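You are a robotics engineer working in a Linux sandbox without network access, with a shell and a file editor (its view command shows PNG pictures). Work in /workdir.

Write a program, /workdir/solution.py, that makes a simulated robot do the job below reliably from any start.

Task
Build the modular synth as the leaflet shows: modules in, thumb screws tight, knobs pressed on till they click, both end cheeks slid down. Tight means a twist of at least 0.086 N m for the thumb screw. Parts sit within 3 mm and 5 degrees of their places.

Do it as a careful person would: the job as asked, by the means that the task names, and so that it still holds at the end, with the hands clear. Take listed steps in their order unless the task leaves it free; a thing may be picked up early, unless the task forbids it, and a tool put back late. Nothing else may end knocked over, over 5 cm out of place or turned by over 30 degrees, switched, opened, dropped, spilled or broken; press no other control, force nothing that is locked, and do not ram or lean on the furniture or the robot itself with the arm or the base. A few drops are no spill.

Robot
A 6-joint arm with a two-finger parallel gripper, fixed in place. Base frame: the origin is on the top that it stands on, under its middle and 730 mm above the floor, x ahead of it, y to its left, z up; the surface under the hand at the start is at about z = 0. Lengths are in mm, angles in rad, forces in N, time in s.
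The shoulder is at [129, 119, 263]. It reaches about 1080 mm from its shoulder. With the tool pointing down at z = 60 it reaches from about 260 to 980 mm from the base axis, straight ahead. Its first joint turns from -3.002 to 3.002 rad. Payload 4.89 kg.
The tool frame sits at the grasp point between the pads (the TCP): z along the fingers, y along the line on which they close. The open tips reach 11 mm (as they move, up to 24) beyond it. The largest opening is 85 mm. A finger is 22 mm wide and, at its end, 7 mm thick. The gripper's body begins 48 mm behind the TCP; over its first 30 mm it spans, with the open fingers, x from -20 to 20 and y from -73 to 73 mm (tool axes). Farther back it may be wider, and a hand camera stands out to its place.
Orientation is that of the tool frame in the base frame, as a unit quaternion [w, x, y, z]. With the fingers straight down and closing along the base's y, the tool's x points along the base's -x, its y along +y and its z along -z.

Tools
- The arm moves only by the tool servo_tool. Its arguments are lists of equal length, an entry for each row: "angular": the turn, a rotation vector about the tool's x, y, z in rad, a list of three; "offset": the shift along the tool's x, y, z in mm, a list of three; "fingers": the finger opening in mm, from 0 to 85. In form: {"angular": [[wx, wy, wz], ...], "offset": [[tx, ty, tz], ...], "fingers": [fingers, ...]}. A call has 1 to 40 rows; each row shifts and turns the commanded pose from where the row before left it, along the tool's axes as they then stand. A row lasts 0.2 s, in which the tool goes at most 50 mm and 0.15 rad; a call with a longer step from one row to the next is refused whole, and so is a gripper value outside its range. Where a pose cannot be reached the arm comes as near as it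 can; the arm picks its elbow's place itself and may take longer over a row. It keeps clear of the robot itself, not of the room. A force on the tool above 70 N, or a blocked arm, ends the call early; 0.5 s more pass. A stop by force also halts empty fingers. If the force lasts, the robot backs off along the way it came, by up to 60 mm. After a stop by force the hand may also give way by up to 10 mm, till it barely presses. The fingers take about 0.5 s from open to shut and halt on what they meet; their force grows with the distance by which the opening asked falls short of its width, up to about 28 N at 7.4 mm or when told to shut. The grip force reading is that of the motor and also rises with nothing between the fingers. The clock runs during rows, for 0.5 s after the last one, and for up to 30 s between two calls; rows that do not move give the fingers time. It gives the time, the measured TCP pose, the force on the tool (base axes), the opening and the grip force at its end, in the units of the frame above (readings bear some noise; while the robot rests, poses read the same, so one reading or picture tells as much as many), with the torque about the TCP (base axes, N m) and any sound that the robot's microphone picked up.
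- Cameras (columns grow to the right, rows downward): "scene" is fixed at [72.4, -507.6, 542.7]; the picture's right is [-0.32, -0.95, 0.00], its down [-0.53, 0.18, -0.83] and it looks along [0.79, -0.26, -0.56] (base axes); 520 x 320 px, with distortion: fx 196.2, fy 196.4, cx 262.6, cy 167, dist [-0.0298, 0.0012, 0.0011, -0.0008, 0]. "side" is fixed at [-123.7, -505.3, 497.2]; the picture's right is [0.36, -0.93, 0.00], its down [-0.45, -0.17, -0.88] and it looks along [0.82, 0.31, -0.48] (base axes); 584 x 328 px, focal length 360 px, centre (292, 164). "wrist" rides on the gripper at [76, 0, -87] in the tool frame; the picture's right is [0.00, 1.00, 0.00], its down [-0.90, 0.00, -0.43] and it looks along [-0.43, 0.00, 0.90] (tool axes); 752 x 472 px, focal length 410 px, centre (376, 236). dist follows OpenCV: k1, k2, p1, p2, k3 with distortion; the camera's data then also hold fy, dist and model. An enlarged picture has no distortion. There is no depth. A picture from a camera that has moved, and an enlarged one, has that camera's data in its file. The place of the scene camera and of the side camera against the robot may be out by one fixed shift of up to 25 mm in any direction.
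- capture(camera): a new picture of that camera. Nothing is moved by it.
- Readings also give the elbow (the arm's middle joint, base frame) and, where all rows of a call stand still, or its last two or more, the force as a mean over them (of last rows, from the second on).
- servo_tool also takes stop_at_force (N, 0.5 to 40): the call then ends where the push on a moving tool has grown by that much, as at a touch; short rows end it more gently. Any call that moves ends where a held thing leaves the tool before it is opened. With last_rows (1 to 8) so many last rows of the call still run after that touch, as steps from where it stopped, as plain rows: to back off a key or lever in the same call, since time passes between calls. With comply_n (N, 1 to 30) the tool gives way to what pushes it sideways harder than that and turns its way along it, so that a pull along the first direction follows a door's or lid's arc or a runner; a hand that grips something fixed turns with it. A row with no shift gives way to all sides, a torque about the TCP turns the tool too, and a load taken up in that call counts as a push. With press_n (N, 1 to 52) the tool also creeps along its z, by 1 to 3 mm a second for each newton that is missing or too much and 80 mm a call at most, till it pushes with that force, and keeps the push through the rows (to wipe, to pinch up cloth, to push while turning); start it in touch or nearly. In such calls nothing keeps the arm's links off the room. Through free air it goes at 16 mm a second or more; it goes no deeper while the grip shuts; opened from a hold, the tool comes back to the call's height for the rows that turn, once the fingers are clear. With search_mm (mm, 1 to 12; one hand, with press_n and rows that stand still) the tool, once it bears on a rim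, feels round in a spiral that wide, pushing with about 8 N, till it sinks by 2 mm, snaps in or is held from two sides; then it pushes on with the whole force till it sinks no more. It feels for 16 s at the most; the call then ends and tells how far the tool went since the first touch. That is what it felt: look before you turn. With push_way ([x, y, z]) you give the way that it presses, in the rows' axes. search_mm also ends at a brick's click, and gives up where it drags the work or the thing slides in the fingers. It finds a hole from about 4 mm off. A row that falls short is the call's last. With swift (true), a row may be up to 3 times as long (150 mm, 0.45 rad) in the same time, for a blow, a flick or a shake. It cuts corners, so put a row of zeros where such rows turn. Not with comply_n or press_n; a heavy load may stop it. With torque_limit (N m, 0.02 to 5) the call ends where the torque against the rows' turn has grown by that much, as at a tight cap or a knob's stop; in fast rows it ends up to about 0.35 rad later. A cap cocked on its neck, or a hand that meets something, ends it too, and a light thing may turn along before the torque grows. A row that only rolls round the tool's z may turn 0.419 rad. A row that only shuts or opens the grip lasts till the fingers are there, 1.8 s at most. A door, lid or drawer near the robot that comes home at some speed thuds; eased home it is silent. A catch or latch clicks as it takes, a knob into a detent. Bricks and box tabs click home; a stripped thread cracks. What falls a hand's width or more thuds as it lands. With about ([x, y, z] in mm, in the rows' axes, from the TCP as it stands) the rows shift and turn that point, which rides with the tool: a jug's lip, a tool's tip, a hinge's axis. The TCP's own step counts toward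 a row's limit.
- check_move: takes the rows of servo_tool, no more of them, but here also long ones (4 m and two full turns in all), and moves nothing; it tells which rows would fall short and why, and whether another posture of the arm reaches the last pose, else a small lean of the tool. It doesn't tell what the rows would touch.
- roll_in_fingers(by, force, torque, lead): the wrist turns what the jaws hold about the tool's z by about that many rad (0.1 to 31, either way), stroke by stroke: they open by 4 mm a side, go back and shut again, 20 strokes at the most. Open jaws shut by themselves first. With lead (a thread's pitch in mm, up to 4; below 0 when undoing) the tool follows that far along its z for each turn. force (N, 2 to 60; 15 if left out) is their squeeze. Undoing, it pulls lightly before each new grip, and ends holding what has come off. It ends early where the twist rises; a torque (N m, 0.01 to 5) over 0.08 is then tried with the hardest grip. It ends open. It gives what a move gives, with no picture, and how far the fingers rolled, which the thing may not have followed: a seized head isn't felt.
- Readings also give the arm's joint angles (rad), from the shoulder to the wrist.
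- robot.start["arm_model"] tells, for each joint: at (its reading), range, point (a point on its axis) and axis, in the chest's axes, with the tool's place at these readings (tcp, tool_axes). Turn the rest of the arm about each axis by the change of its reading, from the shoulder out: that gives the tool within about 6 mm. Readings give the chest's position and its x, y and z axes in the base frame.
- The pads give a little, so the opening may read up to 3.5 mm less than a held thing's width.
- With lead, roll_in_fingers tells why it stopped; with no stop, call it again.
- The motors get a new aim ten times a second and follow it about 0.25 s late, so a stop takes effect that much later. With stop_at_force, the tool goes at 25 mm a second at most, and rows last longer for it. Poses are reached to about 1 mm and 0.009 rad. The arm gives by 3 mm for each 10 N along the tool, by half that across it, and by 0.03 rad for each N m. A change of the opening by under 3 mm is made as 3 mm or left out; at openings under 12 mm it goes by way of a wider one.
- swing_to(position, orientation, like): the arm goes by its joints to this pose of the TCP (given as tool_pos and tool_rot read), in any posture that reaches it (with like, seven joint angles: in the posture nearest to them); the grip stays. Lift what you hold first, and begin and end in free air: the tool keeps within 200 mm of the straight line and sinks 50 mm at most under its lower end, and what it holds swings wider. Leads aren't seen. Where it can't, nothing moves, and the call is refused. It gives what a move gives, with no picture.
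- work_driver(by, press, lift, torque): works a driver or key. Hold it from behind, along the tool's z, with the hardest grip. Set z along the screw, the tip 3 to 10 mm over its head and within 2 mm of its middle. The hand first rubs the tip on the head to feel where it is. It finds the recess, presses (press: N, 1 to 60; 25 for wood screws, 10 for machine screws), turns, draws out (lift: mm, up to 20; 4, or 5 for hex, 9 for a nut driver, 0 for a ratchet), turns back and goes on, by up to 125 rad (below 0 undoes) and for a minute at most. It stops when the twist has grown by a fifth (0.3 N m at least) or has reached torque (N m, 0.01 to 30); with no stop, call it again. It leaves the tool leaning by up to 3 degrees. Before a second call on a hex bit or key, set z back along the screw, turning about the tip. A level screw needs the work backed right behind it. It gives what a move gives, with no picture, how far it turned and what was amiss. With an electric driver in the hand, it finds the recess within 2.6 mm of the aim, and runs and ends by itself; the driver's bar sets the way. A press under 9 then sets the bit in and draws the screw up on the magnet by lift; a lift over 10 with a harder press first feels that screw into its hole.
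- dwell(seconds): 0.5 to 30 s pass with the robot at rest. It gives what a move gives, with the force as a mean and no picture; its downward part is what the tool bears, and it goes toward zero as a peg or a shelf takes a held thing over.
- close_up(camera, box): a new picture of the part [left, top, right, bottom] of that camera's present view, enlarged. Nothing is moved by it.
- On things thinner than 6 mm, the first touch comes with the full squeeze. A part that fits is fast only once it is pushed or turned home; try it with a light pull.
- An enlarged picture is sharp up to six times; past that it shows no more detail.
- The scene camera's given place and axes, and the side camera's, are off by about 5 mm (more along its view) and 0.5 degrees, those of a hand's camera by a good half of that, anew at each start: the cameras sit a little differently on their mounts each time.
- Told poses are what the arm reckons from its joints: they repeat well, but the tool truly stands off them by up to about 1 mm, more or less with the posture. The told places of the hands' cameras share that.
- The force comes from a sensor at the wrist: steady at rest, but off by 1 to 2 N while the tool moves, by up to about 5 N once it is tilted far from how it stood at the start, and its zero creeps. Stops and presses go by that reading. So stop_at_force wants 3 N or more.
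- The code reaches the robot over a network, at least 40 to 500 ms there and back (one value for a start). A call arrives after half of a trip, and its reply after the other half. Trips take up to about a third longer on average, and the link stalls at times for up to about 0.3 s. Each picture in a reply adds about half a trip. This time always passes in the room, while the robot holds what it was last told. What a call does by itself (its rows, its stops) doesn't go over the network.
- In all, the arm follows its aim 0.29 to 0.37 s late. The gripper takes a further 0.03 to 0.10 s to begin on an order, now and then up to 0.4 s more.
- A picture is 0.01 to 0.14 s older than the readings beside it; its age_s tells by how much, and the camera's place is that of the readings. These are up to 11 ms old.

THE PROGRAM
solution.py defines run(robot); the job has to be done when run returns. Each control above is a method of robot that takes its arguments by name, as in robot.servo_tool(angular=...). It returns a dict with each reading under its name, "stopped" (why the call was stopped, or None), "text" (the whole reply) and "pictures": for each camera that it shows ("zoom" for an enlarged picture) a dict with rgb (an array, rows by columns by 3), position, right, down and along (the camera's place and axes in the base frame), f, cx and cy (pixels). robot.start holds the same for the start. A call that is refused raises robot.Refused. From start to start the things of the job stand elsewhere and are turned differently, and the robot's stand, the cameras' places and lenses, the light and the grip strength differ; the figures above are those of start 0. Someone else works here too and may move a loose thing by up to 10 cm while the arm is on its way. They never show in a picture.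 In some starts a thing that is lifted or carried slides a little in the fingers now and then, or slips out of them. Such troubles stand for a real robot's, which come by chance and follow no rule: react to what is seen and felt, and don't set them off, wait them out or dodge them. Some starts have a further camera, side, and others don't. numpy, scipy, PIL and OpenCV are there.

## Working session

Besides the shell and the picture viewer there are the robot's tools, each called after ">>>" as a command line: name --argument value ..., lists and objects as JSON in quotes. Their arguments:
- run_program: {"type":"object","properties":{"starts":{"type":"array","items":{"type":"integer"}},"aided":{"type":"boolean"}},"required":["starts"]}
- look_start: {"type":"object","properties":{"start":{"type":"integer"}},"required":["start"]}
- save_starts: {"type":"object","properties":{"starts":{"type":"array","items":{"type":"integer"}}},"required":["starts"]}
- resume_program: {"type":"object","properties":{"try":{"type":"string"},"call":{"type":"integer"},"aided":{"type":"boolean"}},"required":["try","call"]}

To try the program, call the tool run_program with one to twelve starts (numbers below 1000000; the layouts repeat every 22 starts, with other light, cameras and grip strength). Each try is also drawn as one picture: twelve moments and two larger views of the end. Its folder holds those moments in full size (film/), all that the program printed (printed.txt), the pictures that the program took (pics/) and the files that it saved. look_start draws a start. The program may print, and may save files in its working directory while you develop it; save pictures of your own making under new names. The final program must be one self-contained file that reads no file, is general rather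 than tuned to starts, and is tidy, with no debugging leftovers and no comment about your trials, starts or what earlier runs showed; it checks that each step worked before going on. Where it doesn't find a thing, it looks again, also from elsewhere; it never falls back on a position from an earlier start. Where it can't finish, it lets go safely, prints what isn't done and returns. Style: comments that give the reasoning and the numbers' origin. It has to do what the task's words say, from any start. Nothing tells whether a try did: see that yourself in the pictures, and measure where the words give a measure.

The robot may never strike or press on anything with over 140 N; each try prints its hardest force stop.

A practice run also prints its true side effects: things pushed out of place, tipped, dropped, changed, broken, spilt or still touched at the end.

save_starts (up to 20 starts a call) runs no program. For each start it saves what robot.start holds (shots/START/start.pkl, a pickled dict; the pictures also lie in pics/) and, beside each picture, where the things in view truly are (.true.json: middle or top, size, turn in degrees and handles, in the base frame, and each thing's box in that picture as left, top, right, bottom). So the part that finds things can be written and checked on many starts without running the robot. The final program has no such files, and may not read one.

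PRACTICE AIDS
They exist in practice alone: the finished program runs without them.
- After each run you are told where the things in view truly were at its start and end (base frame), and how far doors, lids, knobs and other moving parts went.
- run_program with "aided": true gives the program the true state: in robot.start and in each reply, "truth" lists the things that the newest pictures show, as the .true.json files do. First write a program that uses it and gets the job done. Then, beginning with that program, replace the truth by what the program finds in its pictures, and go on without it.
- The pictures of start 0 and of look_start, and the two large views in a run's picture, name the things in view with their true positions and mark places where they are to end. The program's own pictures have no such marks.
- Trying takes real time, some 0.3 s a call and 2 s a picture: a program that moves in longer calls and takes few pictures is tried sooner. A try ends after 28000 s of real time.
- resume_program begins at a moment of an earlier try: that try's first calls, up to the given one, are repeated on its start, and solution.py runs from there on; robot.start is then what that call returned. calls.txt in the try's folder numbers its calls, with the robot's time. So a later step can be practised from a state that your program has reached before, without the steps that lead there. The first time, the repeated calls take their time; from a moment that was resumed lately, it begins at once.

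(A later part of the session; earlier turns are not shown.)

```bash
cd /workdir && ./lg.sh 031_start85 459 520 220 | head -120; cat src/20_shapes.py | sed -n 1,281p
```

```text
 459 p132 1646 refit rear yellow knob .
 459 p132 1646 support 0.66 in refit
 459 p132 1646 skiff <skiff [ 566.1 -307.8 25.9] yaw -178.3> seat <yellow knob [ 592.3 -332.2 65.9] yaw -178.4>
 459 p132 1646 merit 0.64 in measure_seated
 459 p132 1646 -> -0.44 TRUE [593.0, -332.0, 66.0] yaw -125.0 tilt 0
 459 p132 1646 inspect <yellow knob [ 791.9 -572. 8.5] yaw 0.0>
 460 p132 1651 ~servo n18 f -> [794.0, -532.1, 155.4] w85.1 F[-0.1, -0.7, 0.0] 
 461 p133 1651 best_of 0.35 screw
 461 p133 1651 best_of 0.29 screw
 461 p133 1651 best_of 0.30 screw
 461 p133 1651 best_of 0.32 screw
 461 p133 1651 support 0.84 in inspect
 461 p133 1651 either_end 0.73 <yellow knob [ 792.3 -572.1 8.5] yaw 0.0> stage 0
 461 p133 1651 -> True <yellow knob [ 792.3 -572.1 8.5] yaw 0.0> TRUE [793.0, -572.0, 9.0] yaw 7.0 tilt 0
 461 p133 1651 bring_nearer <yellow knob [ 792.3 -572.1 8.5] yaw 0.0>
 461 p133 1651 take <yellow knob [ 792.3 -572.1 8.5] yaw 0.0> grasp(tilt 22 w19 o35 askew True)
 462 p133 1663 ~servo n17 f -> [799.3, -550.6, 115.3] w35.6 F[0.7, -0.2, -0.7] 
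 463 p134 1663 merit 0.58 in take
 464 p134 1668 ~servo n19 f4.0 -> [793.8, -564.5, 32.1] w35.6 F[0.5, -0.8, -0.1] 
 465 p134 1669 ~servo n3 f -> [795.5, -564.4, 39.2] w0.0 F[-0.3, -1.4, -0.4] stopped in row 2: the force on the tool passed its limit at 70 N (the 
 465 p134 1669 !!! Blocked a move was stopped: stopped in row 2: the force on the tool passed its limit at 70 N (the readings are from after the stop); the commanded pose is now the measured one
 465 p134 1669 withdraw
 466 p134 1673 ~servo n15 f12.0 -> [795.4, -563.5, 108.4] w0.0 F[0.6, -0.3, -0.4] 
 466 p134 1673 survey
 467 p134 1678 ~servo n22 f -> [286.6, -95.0, 378.4] w85.1 F[1.7, -0.7, -0.3] 
 469 p135 1680 ~servo n6 f -> [465.9, -95.6, 378.8] w85.1 F[0.1, 0.3, 0.0] 
 471 p136 1683 ~servo n6 f -> [645.5, -95.6, 378.6] w85.1 F[-0.1, -0.6, 0.7] 
 473 p137 1685 ~servo n6 f -> [851.5, -59.2, 331.0] w85.1 F[0.7, 0.7, 0.5] 
 475 p138 1688 ~servo n11 f -> [847.3, -246.5, 313.4] w85.1 F[0.9, 0.1, 0.9] 
 477 p139 1692 ~servo n11 f -> [811.8, -359.5, 331.2] w85.1 F[0.1, -0.3, 0.5] 
 479 p140 1694 ~servo n6 f -> [635.3, -365.3, 379.7] w85.1 F[0.1, -0.1, 0.7] 
 481 p141 1696 ~servo n6 f -> [455.2, -365.5, 380.5] w85.1 F[0.5, -0.6, -0.3] 
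 483 p142 1698 ~servo n6 f -> [275.4, -364.9, 380.3] w85.1 F[1.0, -0.5, 0.7] 
 485 p143 1702 ~servo n14 f -> [380.9, -176.8, 386.0] w85.1 F[-0.1, -0.3, 0.3] 
 486 p144 1702 support 0.81 in survey
 486 p144 1702 lens [ 2.3 0.3 -1.9] skiff <skiff [ 566.1 -307.8 25.9] yaw -178.3> far 992.0 leaflet [ 552.7 -488.6]
 486 p144 1702 inspect <yellow knob [ 789.5 -578.9 8.5] yaw 0.0>
 487 p144 1718 ~servo n16 f -> [790.9, -539.5, 156.7] w85.1 F[0.6, -1.2, -1.0] 
 488 p145 1718 best_of 0.33 screw
 488 p145 1718 best_of 0.32 screw
 488 p145 1718 best_of 0.29 screw
 488 p145 1718 best_of 0.31 screw
 488 p145 1718 support 0.85 in inspect
 488 p145 1718 either_end 0.74 <yellow knob [ 790.3 -579.2 8.5] yaw 0.0> stage 0
 488 p145 1718 -> True <yellow knob [ 790.3 -579.2 8.5] yaw 0.0> TRUE [790.0, -579.0, 9.0] yaw 14.0 tilt 0
 488 p145 1718 bring_nearer <yellow knob [ 790.3 -579.2 8.5] yaw 0.0>
 488 p145 1718 !!! Lost no yellow knob was found that the hand can get at
 488 p145 1718 withdraw
 489 p145 1728 ~servo n10 f12.0 -> [790.8, -539.6, 199.7] w85.1 F[1.2, -1.2, 0.1] 
 489 p145 1728 survey
 490 p145 1732 ~servo n18 f -> [307.5, -129.8, 379.5] w85.1 F[1.2, -0.2, -0.6] 
 492 p146 1734 ~servo n6 f -> [486.9, -129.3, 379.0] w85.1 F[-0.2, -0.1, 0.1] 
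 494 p147 1737 ~servo n6 f -> [667.5, -129.8, 379.1] w85.1 F[0.9, -0.5, 0.6] 
 496 p148 1739 ~servo n6 f -> [874.2, -99.9, 331.2] w85.1 F[-0.3, 0.6, -0.1] 
 498 p149 1742 ~servo n11 f -> [850.2, -273.9, 312.9] w85.1 F[0.1, -0.5, -0.2] 
 500 p150 1746 ~servo n11 f -> [834.2, -400.7, 331.7] w85.1 F[0.3, -0.1, 0.7] 
 502 p151 1748 ~servo n6 f -> [656.3, -399.8, 380.4] w85.1 F[0.9, -0.6, -0.3] 
 504 p152 1750 ~servo n6 f -> [477.4, -399.7, 379.7] w85.1 F[1.2, 0.2, -0.1] 
 506 p153 1752 ~servo n6 f -> [297.5, -399.6, 379.8] w85.1 F[0.9, -0.8, 0.1] 
 508 p154 1756 ~servo n14 f -> [384.1, -195.2, 385.8] w85.1 F[0.1, 0.2, 0.6] 
 509 p155 1756 support 0.80 in survey
 509 p155 1756 lens [ 2.3 0.3 -1.9] skiff <skiff [ 566.1 -307.8 25.9] yaw -178.3> far 992.0 leaflet [ 552.6 -488.5]
 509 p155 1756 inspect <yellow knob [ 790.1 -579.1 8.5] yaw 0.0>
 510 p155 1774 ~servo n16 f -> [793.2, -539.4, 156.4] w85.1 F[1.3, -1.2, 0.0] 
 511 p156 1774 best_of 0.35 screw
 511 p156 1774 best_of 0.33 screw
 511 p156 1774 best_of 0.34 screw
 511 p156 1774 best_of 0.34 screw
 511 p156 1774 support 0.85 in inspect
 511 p156 1774 either_end 0.74 <yellow knob [ 790.2 -579.1 8.5] yaw 0.0> stage 0
 511 p156 1774 -> True <yellow knob [ 790.2 -579.1 8.5] yaw 0.0> TRUE [790.0, -579.0, 9.0] yaw 14.0 tilt 0
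 511 p156 1774 bring_nearer <yellow knob [ 790.2 -579.1 8.5] yaw 0.0>
 511 p156 1774 take <yellow knob [ 790.2 -579.1 8.5] yaw 0.0> grasp(tilt 22 w19 o35 askew True)
 512 p156 1789 ~servo n30 f -> [797.2, -557.3, 115.9] w35.2 F[1.0, -1.1, 0.4] 
 513 p157 1789 merit 0.48 in take
 514 p157 1794 ~servo n19 f4.0 -> [792.0, -572.4, 32.2] w35.2 F[0.5, -0.5, -0.5] 
 515 p157 1796 ~servo n3 f -> [793.6, -572.0, 36.2] w0.0 F[2.3, 2.2, 7.2] 
 515 p157 1796 back_out grasp(tilt 22 w19 o35 askew True) the fingers closed to 0 mm on the yellow knob, not 19
 516 p157 1798 ~servo n3 f -> [793.6, -571.8, 35.7] w34.8 F[0.8, -1.4, -1.0] 
 517 p157 1800 ~servo n6 f -> [795.6, -557.6, 112.3] w34.8 F[0.6, -0.9, -1.0] 
 517 p157 1800 !!! Lost the fingers closed to 0 mm on the yellow knob, not 19
 517 p157 1800 withdraw
 518 p157 1804 ~servo n15 f12.0 -> [795.9, -558.1, 181.7] w34.8 F[0.6, -0.8, -1.0] 
 518 p157 1804 survey
 519 p157 1808 ~servo n20 f -> [253.5, -97.7, 378.3] w84.7 F[-0.1, -0.3, 0.5] 


# ------------------------------------------------------------------------------------------------
# Shapes: the kit's parts and the hand, as measured in close pictures from several sides
# ------------------------------------------------------------------------------------------------

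def box(xs, ys, zs, is_round=False):
    low, high = np.sort([xs, ys, zs]).T
    return [*(low + high) / 2, *(high - low) / 2, is_round]


def rod(radius, zs, x=0.0, y=0.0):
    return box((x - radius, x + radius), (y - radius, y + radius), zs, True)


def span(half):
    return -half, half


def line(first, second, step=3.0):
    """Edge samples are rows of a point and the edge's direction there."""
    first, second = np.array(first, float), np.array(second, float)
    count = max(1, round(np.linalg.norm(second - first) / step))
    points = first + np.outer((np.arange(count) + 0.5) / count, second - first)
    return np.c_[points, np.tile(unit(second - first), (count, 1))]


def path(corners, step=3.0):
    return np.vstack([line(first, second, step) for first, second in zip(corners, corners[1:])])


def oblong(xs, ys, z, step=3.0):
    return path([(xs[i], ys[j], z) for i, j in ((0, 0), (1, 0), (1, 1), (0, 1), (0, 0))], step)


def circle(radius, z, x=0.0, y=0.0, count=16):
    angles = (np.arange(count) + 0.5) * 2 * np.pi / count
    cos, sin = np.cos(angles), np.sin(angles)
    return np.c_[x + radius * cos, y + radius * sin, np.full(count, z), -sin, cos, np.zeros(count)]


class Shape:
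    """Solids (boxes and rods along z) for touching and hiding, and the edges that a camera sees.

    Some outlines depend on the line of sight: flanks lists (radius, from, to) for round things, and
    rounding is the radius of the edges of a block that shows no sharp edge but its silhouette. The
    edges in under lie in deep shadow unless the thing has toppled and is seen from its side or below.
    """

    def __init__(self, solids, edges=(np.zeros((0, 6)),), flanks=(), rounding=0.0, under=()):
        self.solids = solids = np.array(solids, float)
        self.middles, self.halves, self.is_round = solids[:, :3], solids[:, 3:6], solids[:, 6] > 0
        self.edges, self.flanks, self.rounding, self.under = np.vstack(edges), flanks, rounding, under
        self.low, self.high = (self.middles - self.halves).min(axis=0), (self.middles + self.halves).max(axis=0)
        self.middle, self.radius = (self.low + self.high) / 2, np.linalg.norm(self.high - self.low) / 2
        self.bulk = np.average(self.middles, axis=0, weights=self.halves.prod(axis=1))

    def gap(self, points):
        """The distance from each point to the nearest solid, below zero inside."""
        offsets = np.abs(points[:, None] - self.middles)
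        beyond = offsets - self.halves
        radial = np.hypot(offsets[..., 0], offsets[..., 1]) - self.halves[:, 0]
        beyond[..., 0] = np.where(self.is_round, radial, beyond[..., 0])
        beyond[..., 1] = np.where(self.is_round, -np.inf, beyond[..., 1])
        outside = np.linalg.norm(np.maximum(beyond, 0), axis=2)
        return (outside + np.minimum(beyond.max(axis=2), 0)).min(axis=1)

    def hides(self, eye, points, swell):
        """Which points lie behind the solids, grown by swell, as seen from eye."""
        rays, start, halves = (points - eye)[:, None] + 1e-9, eye - self.middles, self.halves + swell
        first, second = (-halves - start) / rays, (halves - start) / rays
        enter, leave = np.minimum(first, second).max(axis=2), np.maximum(first, second).min(axis=2)
        square = (rays[..., :2] ** 2).sum(axis=2)
        nearest = -(rays[..., :2] * start[:, :2]).sum(axis=2) / square
        chord = nearest ** 2 - ((start[:, :2] ** 2).sum(axis=1) - halves[:, 0] ** 2) / square
        chord = np.where(self.is_round, np.sign(chord) * np.sqrt(np.abs(chord)), np.inf)
        enter, leave = np.maximum(enter, nearest - chord), np.minimum(leave, nearest + chord)
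        return (np.maximum(enter, 0) < np.minimum(leave, 1)).any(axis=1)

    def outline(self, eye):
        """The edge samples that the shape itself does not hide from eye."""
        edges = [self.edges, *(self.under if unit(eye - self.middle)[2] < 0.4 else ())]
        for radius, low, high in self.flanks:
            reach = np.hypot(eye[0], eye[1])
            for side in (-1, 1) if reach > 2 * radius else ():
                x, y, _ = radius * heading(np.arctan2(eye[1], eye[0]) + side * np.arccos(radius / reach))
                edges.append(line((x, y, low), (x, y, high), step=0.8))
        for along, first, second in (np.roll(np.eye(3), roll, axis=0) for roll in range(3) if self.rounding):
            core = self.halves[0] - self.rounding
            for one, other in itertools.product((first, -first), (second, -second)):
                middle = self.middles[0] + (one + other) * core
                if (one @ (eye - middle)) * (other @ (eye - middle)) < 0:
                    out = unit(np.cross(along, eye - middle))
                    middle = middle + self.rounding * out * np.sign(out @ (one + other))
                    edges.append(line(middle - along * core, middle + along * core, step=2))
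        edges = np.vstack(edges)
        return edges[~self.hides(eye, edges[:, :3], -0.25 - 0.3 * self.rounding)]

    def skin(self, index, step):
        """Points about step apart all over one solid."""
        half = self.halves[index]
        axes = [np.linspace(-size, size, int(np.ceil(2 * size / step)) + 1) for size in half]
        points = np.stack(np.meshgrid(*axes), axis=-1).reshape(-1, 3)
        points = points[(np.abs(points) > half - 1e-6).any(axis=1)]
        if self.is_round[index]:
            points[:, :2] *= half[0] / np.maximum(np.hypot(points[:, :1], points[:, 1:2]), half[0])
        return points + self.middles[index]

    def points(self):
        return np.vstack([self.skin(index, max(self.radius / 7, 4)) for index in range(len(self.solids))])


# The skiff: x along its rails, y towards the rear rail, which has the threaded holes.
BAYS = (-76.95, -25.65, 25.65, 76.95)
RAIL_TOP, RAIL_END, FLOOR_TOP = 52.0, 106.7, 7.0
HOLE_Y, SHAFT_Y, JACK = 58.9, 25.0, (16.0, -51.0)
SKIFF = Shape(
    [box(span(RAIL_END), span(68.8), (0, RAIL_TOP)), box(span(124), span(69), (0, FLOOR_TOP)),
     box(span(113.2), span(24), (0, 49.5))],
    [oblong(span(RAIL_END), (side * 51.2, side * 68.8), RAIL_TOP) for side in (-1, 1)]
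    + [circle(1.9, RAIL_TOP, x, HOLE_Y, count=10) for x in BAYS])

# A module: a can under a panel with a handle and two shafts. Its y is the skiff's once it is seated.
PANEL_TOP, PANEL_THICK = 28.0, 2.0
MODULE = Shape(
    [box(span(25.15), span(64.2), (PANEL_TOP - PANEL_THICK, PANEL_TOP)), box(span(22), span(50), (0, 26.5)),
     box(span(6), span(11), (27, 47.5))]
    + [rod(radius, (27, top), 0, y) for y in span(SHAFT_Y) for radius, top in ((3, 43), (5.5, 31))]
    + [rod(4, (27, 30.7), x, JACK[1]) for x in span(JACK[0])],
    [oblong(span(25.15), span(64.2), PANEL_TOP)]
    + [circle(radius, PANEL_TOP, 0, y, count=24) for y in span(SHAFT_Y) for radius in (10.6, 12.5)]
    + [circle(2.5, PANEL_TOP, 0, y, count=10) for y in span(HOLE_Y)]
    + [circle(radius, 30.7, x, JACK[1], count=10) for x in span(JACK[0]) for radius in (1.6, 3.9)],
    under=[oblong(span(25.15), span(64.2), PANEL_TOP - PANEL_THICK), oblong(span(22), span(50), 0),
           oblong(span(6), span(11), 47.5)] + [line((x, y, 1), (x, y, 25)) for x in span(22) for y in span(50)])
MODULE_SEATED = RAIL_TOP - (PANEL_TOP - PANEL_THICK)


@functools.cache
def skiff_with(modules):
    """The skiff and its first modules as one shape, for their panels hide most of its own edges."""
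    offsets = [np.array([x, 0, MODULE_SEATED, 0, 0, 0, 0]) for x in BAYS[:modules]]
    return Shape(np.vstack([SKIFF.solids, *(MODULE.solids + offset for offset in offsets)]),
                 [SKIFF.edges, *(MODULE.edges + offset[:6] for offset in offsets)])


# An end cheek: its slot opens downward and towards -x.
CHEEK_HALF, CHEEK_TOP, SLOT_HALF = 8.0, 56.0, 21.0
CHEEK = Shape(
    [box(span(CHEEK_HALF), span(68.8), (0.4, CHEEK_TOP - 0.4))],
    [line((-CHEEK_HALF, y, 0), (-CHEEK_HALF, y, 44), step=2) for y in span(SLOT_HALF)]
    + [line((-CHEEK_HALF, -SLOT_HALF, 46), (-CHEEK_HALF, SLOT_HALF, 46), step=2)]
    + [line((-6.5, y, CHEEK_TOP - 0.7), (6.5, y, CHEEK_TOP - 0.7), step=0.7) for y in span(68.7)], rounding=1.5)
# The wood round the slot, which is 6.4 mm deep.
SLOTTED = Shape(
    [box((-1.6, CHEEK_HALF), span(68.8), (0, CHEEK_TOP)), box(span(CHEEK_HALF), span(68.8), (46, CHEEK_TOP))]
    + [box(span(CHEEK_HALF), (side * SLOT_HALF, side * 68.8), (0, CHEEK_TOP)) for side in (-1, 1)])

# A thumb screw stands on its tip: shank, collar and knurled head.
SCREW = Shape(
    [rod(1.8, (0, 10.5)), rod(4.9, (10, 14.5)), rod(7.9, (14, 23.8))],
    [circle(7.9, 14, count=32), circle(7.7, 23.8, count=32), circle(4.9, 10, count=20), circle(0.85, 0, count=8)],
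    [(1.8, 1.5, 10), (4.9, 10, 14), (7.9, 14, 23.5)])

KNOB_TOP = 17.0
KNOB = Shape(
    [rod(9.5, (0, 15.4)), rod(8, (15, KNOB_TOP))],
    [circle(9.5, 0, count=32), circle(9.5, 15.4, count=32), circle(8, KNOB_TOP, count=32), circle(3.2, 0, count=24)],
    [(9.5, 0, 15.4)])


def resting(shape, degrees, axis=Y):
    """A shape's pose on the table when it is tipped over by so much, with its bulk above the origin."""
    tipped = turn(degrees * DEG * axis)
    x, y, _ = apply(tipped, shape.bulk)
    return shift((-x, -y, -apply(tipped, shape.points)[:, 2].min())) @ tipped


# How each part can come to rest, by stages. From the first it can be taken to its seat, and each other
# one is a quarter turn of the hand or less from the one before. The angles follow from the solids.
RESTS = {
    MODULE: [[resting(MODULE, angle) for angle in angles] for angles in ((0,), span(83), (*span(134.5), 180))],
    CHEEK: [[resting(CHEEK, 0)], [resting(CHEEK, angle, X) for angle in span(90)],
            [resting(CHEEK, angle) for angle in (*span(90), 180)]],
    SCREW: [[resting(SCREW, angle)] for angle in (90, 180)],
    KNOB: [[resting(KNOB, angle)] for angle in (0, 90, 180)],
}

# A wooden strip, in whose holes screws may stand.
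STRIP_TOP, STRIP_HOLES = 18.0, (-75.0, -25.0, 25.0, 75.0)
STRIP = Shape(
    [box(span(100), span(17.8), (0, STRIP_TOP))],
    [oblong(span(100), span(17.8), STRIP_TOP)] + [circle(2.5, STRIP_TOP, x, count=8) for x in STRIP_HOLES])

# A leaflet's sheet, from the middle of its lower edge. It leans back by 30 degrees on a hollow stand.
LEAFLET_HALF, LEAFLET_LENGTH, LEAFLET_LEAN, LEAFLET_FOOT = 210.0, 304.0, 30 * DEG, 195.0
LEAFLET = Shape(
    [box(span(LEAFLET_HALF), (-4, 0), (0, LEAFLET_LENGTH)),
     box(span(LEAFLET_HALF - 20), (-100, 0), (0, LEAFLET_LENGTH))],
    [path([(x, 0, z) for x, z in ((-LEAFLET_HALF, LEAFLET_LENGTH), (-LEAFLET_HALF, 0), (LEAFLET_HALF, 0),
                                  (LEAFLET_HALF, LEAFLET_LENGTH))], step=8)])

PAD_HALF, PAD_THICK = 11.0, 7.0


def tip_depth(opening):
    """How far the fingertips reach beyond the TCP. They swing on links of 57 mm, farthest near 10 mm."""
    return 24 - 57.15 + np.sqrt(57.15 ** 2 - (opening / 2 - 4.9) ** 2)


class Hand:
    """The gripper, its camera and the last wrist joint in the tool frame, at one opening."""

    def __init__(self, opening):
        tip, inner = tip_depth(opening), opening / 2
        # Each solid with the room that it has to keep and the spacing of the points that stand for it.
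        parts = [(box(span(20), span(40), (-95, -46)), 5, 15), (rod(38, (-135, -78)), 6, 14),
                 (rod(40, (-200, -135)), 10, 20), (box((36, 99), span(13), (-120, -83)), 6, 12),
                 (box((-56, -36), span(20), (-126, -82)), 6, 14)]
        for side in (-1, 1):
            def finger(half, near, far, zs):
                return box(span(half), (side * near, side * far), zs)
            parts += [(finger(PAD_HALF, inner, inner + PAD_THICK, (tip - 37.5, tip)), 0.7, 5),
                      (finger(7.5, inner + PAD_THICK, inner + 13.5, (tip - 40, tip - 4.5)), 1.2, 6),
                      (finger(14, inner, inner + 33, (tip - 58, tip - 39)), 3, 10),
                      (finger(14, 35, 62 + opening / 8, (-85, tip - 55)), 4, 15)]
        self.shape = Shape([solid for solid, _, _ in parts])
        skins = [self.shape.skin(index, step) for index, (_, _, step) in enumerate(parts)]
        self.points = np.vstack(skins)
        self.room = np.concatenate([np.full(len(skin), part[1]) for skin, part in zip(skins, parts)])
        # Only the fingers may go so low that they could meet a small thing that was overlooked.
        self.floor = self.room + 20 * (self.room > 3)
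        # What can come between the camera and the work: the fingers, with their links' front edges.
        self.fingers = Shape([solid for solid, _, _ in parts[5:]])


@functools.cache
def hand_at(opening):
    return Hand(opening)


class Thing:
    """A named shape at a pose."""

    def __init__(self, name, shape, frame):
        self.name, self.shape, self.frame = name, shape, frame

    def at(self, frame):
        return Thing(self.name, self.shape, frame)

    @property
    def middle(self):
        return apply(self.frame, self.shape.middle)

    @property
    def bulk(self):
        return apply(self.frame, self.shape.bulk)

    @property
    def points(self):
        return apply(self.frame, self.shape.points)

    @property
    def stage(self):
        """At which stage of RESTS a part is. One that leans on something is past them all."""
        up = self.frame[2, :3]
        up = np.array([-np.hypot(up[0], up[1]), 0, up[2]]) if self.shape.flanks else up
        stages = [stage for stage, rests in enumerate(RESTS[self.shape]) for rest in rests if rest[2, :3] @ up > 0.99]
        return 0 if up[2] > 0.99 else min(stages, default=len(RESTS[self.shape]))

    def gap(self, points):
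        return self.shape.gap(apply(inverse(self.frame), points))

    def hides(self, eye, points, swell):
        into = inverse(self.frame)
        return self.shape.hides(apply(into, eye), apply(into, points), swell)

    def outline(self, eye):
        edges = self.shape.outline(apply(inverse(self.frame), eye))
        return apply(self.frame, edges[:, :3]), edges[:, 3:] @ self.frame[:3, :3].T
```

```bash
cd /workdir && grep -n '!!!' runs/031_start82/log.txt runs/031_start85/log.txt runs/031_start83/log.txt | cut -c1-160; cat st3.py; cat lg.sh
```

```text
runs/031_start82/log.txt:34:  38 p17      91     !!! Lost the oscillator left the fingers
runs/031_start82/log.txt:448: 229 p69     478    !!! Trouble the thumb screw of the oscillator does not go in
runs/031_start82/log.txt:654: 333 p93     669    !!! Trouble the thumb screw of the oscillator does not go in
runs/031_start85/log.txt:678: 298 p81    1111    !!! Trouble the thumb screw of the amplifier does not go in
runs/031_start85/log.txt:733: 330 p93    1191     !!! Lost the screw left the fingers
runs/031_start85/log.txt:1076: 465 p134   1669      !!! Blocked a move was stopped: stopped in row 2: the force on the tool passed its limit at 70 N (the readin
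runs/031_start85/log.txt:1110: 488 p145   1718    !!! Lost no yellow knob was found that the hand can get at
runs/031_start85/log.txt:1152: 517 p157   1800       !!! Lost the fingers closed to 0 mm on the yellow knob, not 19
runs/031_start85/log.txt:1186: 540 p168   1852    !!! Lost no yellow knob was found that the hand can get at
runs/031_start85/log.txt:1219: 561 p178   1905    !!! Lost no yellow knob was found that the hand can get at
runs/031_start85/log.txt:1237: 582 p188   1944    !!! Lost no yellow knob was found that the hand can get at
runs/031_start85/log.txt:1271: 605 p199   2004    !!! Lost no yellow knob was found that the hand can get at
runs/031_start85/log.txt:1305: 628 p210   2061    !!! Lost no yellow knob was found that the hand can get at
runs/031_start85/log.txt:1338: 649 p220   2112    !!! Lost no yellow knob was found that the hand can get at
runs/031_start85/log.txt:1356: 670 p230   2150    !!! Lost no yellow knob was found that the hand can get at
runs/031_start85/log.txt:1390: 693 p241   2205    !!! Lost no yellow knob was found that the hand can get at
runs/031_start85/log.txt:1424: 716 p252   2261    !!! Lost no yellow knob was found that the hand can get at
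runs/031_start85/log.txt:1427: 717 p252   2270   !!! Trouble giving up on the front yellow knob
runs/031_start83/log.txt:81:  56 p23     141      !!! Lost the filter left the fingers
runs/031_start83/log.txt:120:  90 p36     238    !!! Lost no filter was found that the hand can get at
runs/031_start83/log.txt:196: 135 p53     357       !!! Lost the fingers closed to 0 mm on the envelope, not 12
runs/031_start83/log.txt:442: 248 p88     797     !!! Lost the screw left the fingers
import re,sys,glob,numpy as np
rows=[]
for d in sys.argv[1:]:
    L=open(d+'/log.txt').read().splitlines()
    for i,l in enumerate(L):
        if re.search(r' thread thumb',l):
            j=i+1; sv=[]; res=None
            while j<len(L):
                m=re.search(r'~servo n\d+ f([\d.]*) -> \[([^\]]*)\] w[\d.]+ F\[([^\]]*)\] ?(.*)',L[j])
                if m: sv.append((m[1],np.array(eval(m[2])),np.array(eval(m[3])),m[4]))
                if '-> True' in L[j] or '-> False' in L[j]: res='True' in L[j]; break
                if '!!!' in L[j]: break
                j+=1
            a=[s for s in sv if s[0]=='4.0']; b=[s for s in sv if s[0]=='6.0']; c=[s for s in sv if s[0]=='']
            if res is None or not a or not b: continue
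            rows.append((a[0][1][2]-b[0][1][2],bool(b[0][3]),b[0][2][2]-c[0][2][2],np.hypot(*(b[0][2]-c[0][2])[:2]),res,d[-11:],L[i].split()[0]))
rows.sort()
for r in rows:
    if r[0]>1: print(f"{r[0]:.1f} touch={int(r[1])} dFz {r[2]:.1f} lat {r[3]:.1f} {r[4]} {r[5]} {r[6]}")
print(len(rows),sum(r[0]<=1 for r in rows))
#!/bin/bash
# lg.sh run from to  : compact log by call numbers
awk -v a=$2 -v b=$3 '$1>=a && $1<=b' /workdir/runs/$1/log.txt | grep -v -E 'measure_held \.|measure_skiff [a-z]|hand_over|let_go$|loose |yellow knob$' | sed -e 's/stopped in row \([0-9]*\): the force.*aske/TOUCH r\1/' -e 's/  */ /g' | cut -c1-${4:-170}
```

```bash
cd /workdir && ./lg.sh 031_start82 155 232 190 | grep -v 'support\|fit_held' | head -130
```

```text
 155 p56 367 ~servo n9 f -> [413.2, -229.9, 107.7] w15.6 F[0.1, 0.6, 1.2] 
 155 p56 367 insert thumb screw of the oscillator
 156 p56 372 ~servo n21 f -> [683.2, -126.8, 125.2] w15.6 F[0.1, -1.3, 1.4] 
 157 p57 372 held [ 6.4 1.1 34.6] [-0.759, 0.003, -0.651] <screw [ 702.4 -134.9 108.1] yaw -26.0 z[0.07, -0.04, 1.0]> TRUE [698.0, -134.0, 109.0] yaw 162.0 tilt 1
 157 p57 372 refit thumb screw of the oscillator .
 157 p57 372 skiff <skiff [ 626.8 -197.6 26.2] yaw -101.7> seat <screw [ 700.3 -134.3 56.3] yaw -101.6>
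 157 p57 372 thread thumb screw of the oscillator .
 158 p57 375 ~servo n5 f8.0 -> [677.8, -133.2, 87.2] w15.6 F[-0.3, -1.2, 1.7] 
 159 p57 377 ~servo n10 f4.0 -> [677.8, -133.0, 80.7] w15.6 F[0.3, -1.5, 3.2] TOUCH r9
 159 p57 377 measure_hole thumb screw of the oscillator
 160 p58 377 held [ 6.5 0.1 33.9] [-0.759, 0.003, -0.651] <screw [ 697.3 -142.2 65.7] yaw -25.9> TRUE [694.0, -141.0, 66.0] yaw 162.0 tilt 3
 160 p58 377 hole [ 2.6 -1.7 -0.7]
 161 p58 379 ~servo n5 f -> [684.4, -126.7, 83.7] w15.6 F[-0.7, -1.4, 1.5] 
 162 p58 381 ~servo n7 f6.0 -> [683.4, -126.9, 79.5] w15.6 F[-0.1, -1.5, 1.9] TOUCH r7
 163 p58 383 ~servo n3 f -> [683.3, -126.6, 85.4] w15.6 F[-0.6, -1.0, 1.4] 
 163 p58 383 -> False height 14.1
 163 p58 383 thread thumb screw of the oscillator .
 164 p58 384 ~servo n2 f8.0 -> [680.0, -131.4, 86.9] w15.6 F[0.1, -1.2, 1.6] 
 165 p58 386 ~servo n10 f4.0 -> [680.4, -131.5, 80.9] w15.6 F[0.0, -1.0, 3.4] TOUCH r8
 165 p58 386 measure_hole thumb screw of the oscillator
 166 p59 386 held [ 7.1 0.7 33.7] [-0.762, 0.007, -0.648] <screw [ 699.6 -140. 65.5] yaw -26.1> TRUE [696.0, -140.0, 66.0] yaw 161.0 tilt 3
 166 p59 386 hole [ 2.5 -1.6 -0.8]
 167 p59 388 ~servo n4 f -> [682.4, -127.2, 83.4] w15.6 F[-0.1, -1.6, 1.3] 
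 168 p59 390 ~servo n7 f6.0 -> [682.3, -127.0, 77.5] w15.6 F[0.2, -1.6, 3.2] TOUCH r7
 169 p59 392 ~servo n4 f -> [682.2, -127.0, 85.1] w15.6 F[-0.2, -1.1, 1.6] 
 169 p59 392 -> False height 13.6
 169 p59 392 thread thumb screw of the oscillator .
 170 p59 393 ~servo n2 f8.0 -> [679.8, -132.7, 86.4] w15.6 F[-0.3, -0.7, 1.6] 
 171 p59 395 ~servo n9 f4.0 -> [679.6, -132.5, 80.9] w15.6 F[-0.1, -1.1, 3.2] TOUCH r7
 171 p59 395 measure_hole thumb screw of the oscillator
 172 p60 395 held [ 7.3 0.7 33.7] [-0.759, 0.008, -0.651] <screw [ 698.8 -140.9 65.4] yaw -26.0> TRUE [696.0, -141.0, 66.0] yaw 162.0 tilt 3
 172 p60 395 hole [ 2.5 -1.5 -0.9]
 173 p60 397 ~servo n4 f -> [685.1, -128.4, 82.9] w15.6 F[-1.0, -1.2, 1.6] 
 174 p60 399 ~servo n7 f6.0 -> [683.1, -127.9, 77.7] w15.6 F[-1.1, -1.3, 3.1] TOUCH r7
 175 p60 400 ~servo n4 f -> [683.0, -127.7, 85.7] w15.6 F[-0.3, -1.0, 1.6] 
 175 p60 400 -> False height 13.8
 175 p60 400 thread thumb screw of the oscillator .
 176 p60 402 ~servo n2 f8.0 -> [679.8, -133.2, 87.5] w15.6 F[-0.3, -1.0, 1.8] 
 177 p60 404 ~servo n10 f4.0 -> [679.5, -133.0, 80.7] w15.6 F[0.2, -1.3, 3.1] TOUCH r8
 177 p60 404 measure_hole thumb screw of the oscillator
 178 p61 404 held [ 6.8 0.9 33.8] [-0.759, 0.007, -0.651] <screw [ 699.2 -141.2 65.5] yaw -26.0> TRUE [696.0, -141.0, 66.0] yaw 161.0 tilt 3
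 178 p61 404 hole [ 2.7 -1.6 -0.8]
 179 p61 406 ~servo n4 f -> [682.6, -126.5, 83.3] w15.6 F[-0.6, -1.5, 2.2] 
 180 p61 408 ~servo n7 f6.0 -> [682.3, -126.6, 77.7] w15.6 F[0.1, -1.9, 3.2] TOUCH r7
 181 p61 409 ~servo n3 f -> [682.2, -126.5, 85.5] w15.6 F[0.0, -1.7, 1.7] 
 181 p61 409 -> False height 14.2
 181 p61 409 thread thumb screw of the oscillator .
 182 p61 411 ~servo n2 f8.0 -> [679.5, -132.7, 86.4] w15.6 F[-0.3, -1.1, 1.6] 
 183 p61 413 ~servo n9 f4.0 -> [679.6, -132.8, 80.9] w15.6 F[-0.1, -1.6, 2.9] TOUCH r7
 183 p61 413 measure_hole thumb screw of the oscillator
 184 p62 413 held [ 7.2 0.8 33.9] [-0.762, 0.008, -0.647] <screw [ 699. -141.2 65.3] yaw -26.0> TRUE [696.0, -141.0, 66.0] yaw 162.0 tilt 3
 184 p62 413 hole [ 2.4 -1.5 -1. ]
 185 p62 414 ~servo n4 f -> [682.3, -128.8, 83.4] w15.6 F[-0.3, -1.8, 1.9] 
 186 p62 416 ~servo n7 f6.0 -> [682.6, -128.9, 80.6] w15.6 F[-0.2, -1.1, 3.1] TOUCH r6
 187 p62 418 ~servo n3 f -> [682.4, -128.6, 85.7] w15.6 F[0.0, -0.8, 1.9] 
 187 p62 418 -> False height 13.8
 187 p62 418 thread thumb screw of the oscillator .
 188 p62 419 ~servo n2 f8.0 -> [679.2, -133.2, 86.7] w15.6 F[0.0, -1.2, 2.0] 
 189 p62 421 ~servo n9 f4.0 -> [679.4, -133.1, 80.8] w15.6 F[0.1, -1.4, 3.2] TOUCH r7
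 189 p62 421 measure_hole thumb screw of the oscillator
 190 p63 421 held [ 7. 0.7 33.8] [-0.76, 0.008, -0.65] <screw [ 698.9 -141.5 65.5] yaw -26.0> TRUE [696.0, -141.0, 66.0] yaw 161.0 tilt 3
 190 p63 421 hole [ 2.5 -1.6 -0.8]
 191 p63 423 ~servo n4 f -> [684.1, -126.6, 83.3] w15.6 F[-0.8, -1.4, 1.8] 
 192 p63 425 ~servo n7 f6.0 -> [683.2, -126.8, 78.0] w15.6 F[-0.3, -1.7, 3.9] TOUCH r7
 193 p63 426 ~servo n3 f -> [683.2, -126.7, 85.5] w15.6 F[0.1, -1.8, 1.6] 
 193 p63 426 -> False height 13.9
 193 p63 426 thread thumb screw of the oscillator .
 194 p63 428 ~servo n2 f8.0 -> [679.2, -132.5, 86.9] w15.6 F[-0.1, -1.3, 1.7] 
 195 p63 429 ~servo n9 f4.0 -> [679.2, -132.5, 80.5] w15.6 F[0.0, -1.5, 2.8] TOUCH r7
 195 p63 429 measure_hole thumb screw of the oscillator
 196 p64 429 held [ 6.7 0.8 33.3] [-0.761, 0.01, -0.648] <screw [ 698.5 -140.8 65.7] yaw -26.2> TRUE [696.0, -141.0, 66.0] yaw 161.0 tilt 3
 196 p64 429 hole [ 2.5 -1.5 -0.6]
 197 p64 431 ~servo n4 f -> [681.5, -126.7, 83.0] w15.6 F[-0.5, -1.5, 2.0] 
 198 p64 433 ~servo n7 f6.0 -> [682.2, -126.9, 79.3] w15.6 F[0.0, -1.0, 1.9] TOUCH r7
 199 p64 435 ~servo n3 f -> [682.2, -126.9, 85.7] w15.6 F[0.0, -1.3, 1.7] 
 199 p64 435 -> False height 14.8
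 199 p64 435 thread thumb screw of the oscillator .
 200 p64 436 ~servo n2 f8.0 -> [679.5, -133.1, 86.3] w15.6 F[0.0, -1.0, 1.7] 
 201 p64 438 ~servo n9 f4.0 -> [679.8, -133.1, 80.4] w15.6 F[0.0, -1.4, 3.1] TOUCH r7
 201 p64 438 measure_hole thumb screw of the oscillator
 202 p65 438 held [ 7.3 0.8 33. ] [-0.761, 0.011, -0.649] <screw [ 698.8 -141.1 65.6] yaw -26.1> TRUE [696.0, -141.0, 66.0] yaw 161.0 tilt 4
 202 p65 438 hole [ 1.7 -1.3 -0.8]
 203 p65 440 ~servo n4 f -> [684.6, -128.7, 83.1] w15.6 F[-0.5, -1.5, 2.0] 
 204 p65 442 ~servo n7 f6.0 -> [684.4, -128.8, 80.6] w15.6 F[-0.3, -1.4, 2.6] TOUCH r7
 205 p65 443 ~servo n3 f -> [684.5, -128.8, 85.2] w15.6 F[-0.4, -1.4, 1.6] 
 205 p65 443 -> False height 13.8
 205 p65 443 thread thumb screw of the oscillator .
 206 p65 444 ~servo n2 f8.0 -> [679.9, -133.7, 86.0] w15.6 F[0.1, -0.8, 1.7] 
 207 p65 446 ~servo n9 f4.0 -> [680.0, -133.6, 80.8] w15.6 F[0.0, -1.4, 3.1] TOUCH r7
 207 p65 446 measure_hole thumb screw of the oscillator
 208 p66 446 held [ 7.8 0.7 33.2] [-0.762, 0.011, -0.648] <screw [ 698.7 -141.7 65.4] yaw -26.2> TRUE [696.0, -142.0, 66.0] yaw 161.0 tilt 4
 208 p66 446 hole [ 1.6 -1.5 -0.9]
 209 p66 448 ~servo n4 f -> [682.2, -128.1, 83.3] w15.6 F[-0.1, -1.5, 1.7] 
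 210 p66 450 ~servo n7 f6.0 -> [682.3, -127.9, 77.8] w15.6 F[0.6, -1.4, 3.6] TOUCH r7
 211 p66 452 ~servo n4 f -> [682.3, -127.9, 85.9] w15.6 F[-0.3, -0.9, 1.6] 
 211 p66 452 -> False height 14.0
 211 p66 452 thread thumb screw of the oscillator .
 212 p66 453 ~servo n2 f8.0 -> [680.4, -133.6, 86.7] w15.6 F[0.7, -0.5, 1.9] 
 213 p66 455 ~servo n9 f4.0 -> [680.3, -133.6, 80.6] w15.6 F[0.1, -1.5, 3.6] TOUCH r8
 213 p66 455 measure_hole thumb screw of the oscillator
 214 p67 455 held [ 7.3 0.9 33.4] [-0.76, 0.011, -0.65] <screw [ 699.4 -141.6 65.3] yaw -26.1> TRUE [697.0, -142.0, 66.0] yaw 161.0 tilt 3
 214 p67 455 hole [ 2.5 0.4 -1. ]
 215 p67 457 ~servo n5 f -> [683.6, -124.6, 83.5] w15.6 F[-0.2, -1.3, 1.7] 
 216 p67 459 ~servo n7 f6.0 -> [683.3, -124.7, 80.6] w15.6 F[-0.1, -1.6, 2.7] TOUCH r6
 217 p67 461 ~servo n3 f -> [683.6, -124.8, 85.2] w15.6 F[-0.4, -1.3, 1.9] 
 217 p67 461 -> False height 13.6
 217 p67 461 thread thumb screw of the oscillator .
 218 p67 462 ~servo n2 f8.0 -> [679.7, -133.3, 86.6] w15.6 F[0.0, -1.0, 1.7] 
 219 p67 464 ~servo n9 f4.0 -> [680.1, -133.4, 81.0] w15.6 F[0.3, -1.2, 3.1] TOUCH r7
 219 p67 464 measure_hole thumb screw of the oscillator
 220 p68 464 held [ 7.3 0.9 34. ] [-0.762, 0.011, -0.648] <screw [ 699.5 -141.7 65.2] yaw -26.1> TRUE [696.0, -141.0, 66.0] yaw 161.0 tilt 3
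 220 p68 464 hole [ 1.6 -1.5 -1.1]
 221 p68 466 ~servo n4 f -> [679.4, -125.7, 83.3] w15.6 F[-0.1, -1.1, 1.6] 
 222 p68 468 ~servo n7 f6.0 -> [679.0, -125.7, 80.5] w15.6 F[-0.1, -1.4, 3.4] TOUCH r6
 223 p68 469 ~servo n3 f -> [679.2, -125.6, 86.0] w15.6 F[-0.4, -0.8, 1.3] 
 223 p68 469 -> False height 14.2
 223 p68 469 thread thumb screw of the oscillator .
 224 p68 470 ~servo n2 f8.0 -> [679.5, -132.8, 86.8] w15.6 F[0.0, -1.0, 1.6] 
 225 p68 472 ~servo n9 f4.0 -> [679.4, -132.6, 80.8] w15.6 F[0.0, -1.3, 3.3] TOUCH r7
 225 p68 472 measure_hole thumb screw of the oscillator
 226 p69 472 held [ 7.1 0.5 34. ] [-0.761, 0.013, -0.649] <screw [ 698.9 -141.1 65.3] yaw -26.1> TRUE [696.0, -141.0, 66.0] yaw 161.0 tilt 3
 226 p69 472 hole [ 2. -1.6 -1. ]
 227 p69 474 ~servo n4 f -> [685.5, -128.7, 83.1] w15.6 F[-0.3, -1.1, 1.5] 
 228 p69 476 ~servo n7 f6.0 -> [685.5, -128.4, 80.7] w15.6 F[-0.2, -1.6, 3.2] TOUCH r6
 229 p69 478 ~servo n3 f -> [685.2, -128.6, 85.2] w15.6 F[-0.3, -1.2, 1.8] 
 229 p69 478 -> False height 13.5
 229 p69 478 !!! Trouble the thumb screw of the oscillator does not go in
 229 p69 478 withdraw
 230 p69 481 ~servo n15 f12.0 -> [685.9, -129.5, 154.5] w15.6 F[-0.3, -1.1, 1.4] 
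 230 p69 481 survey
```

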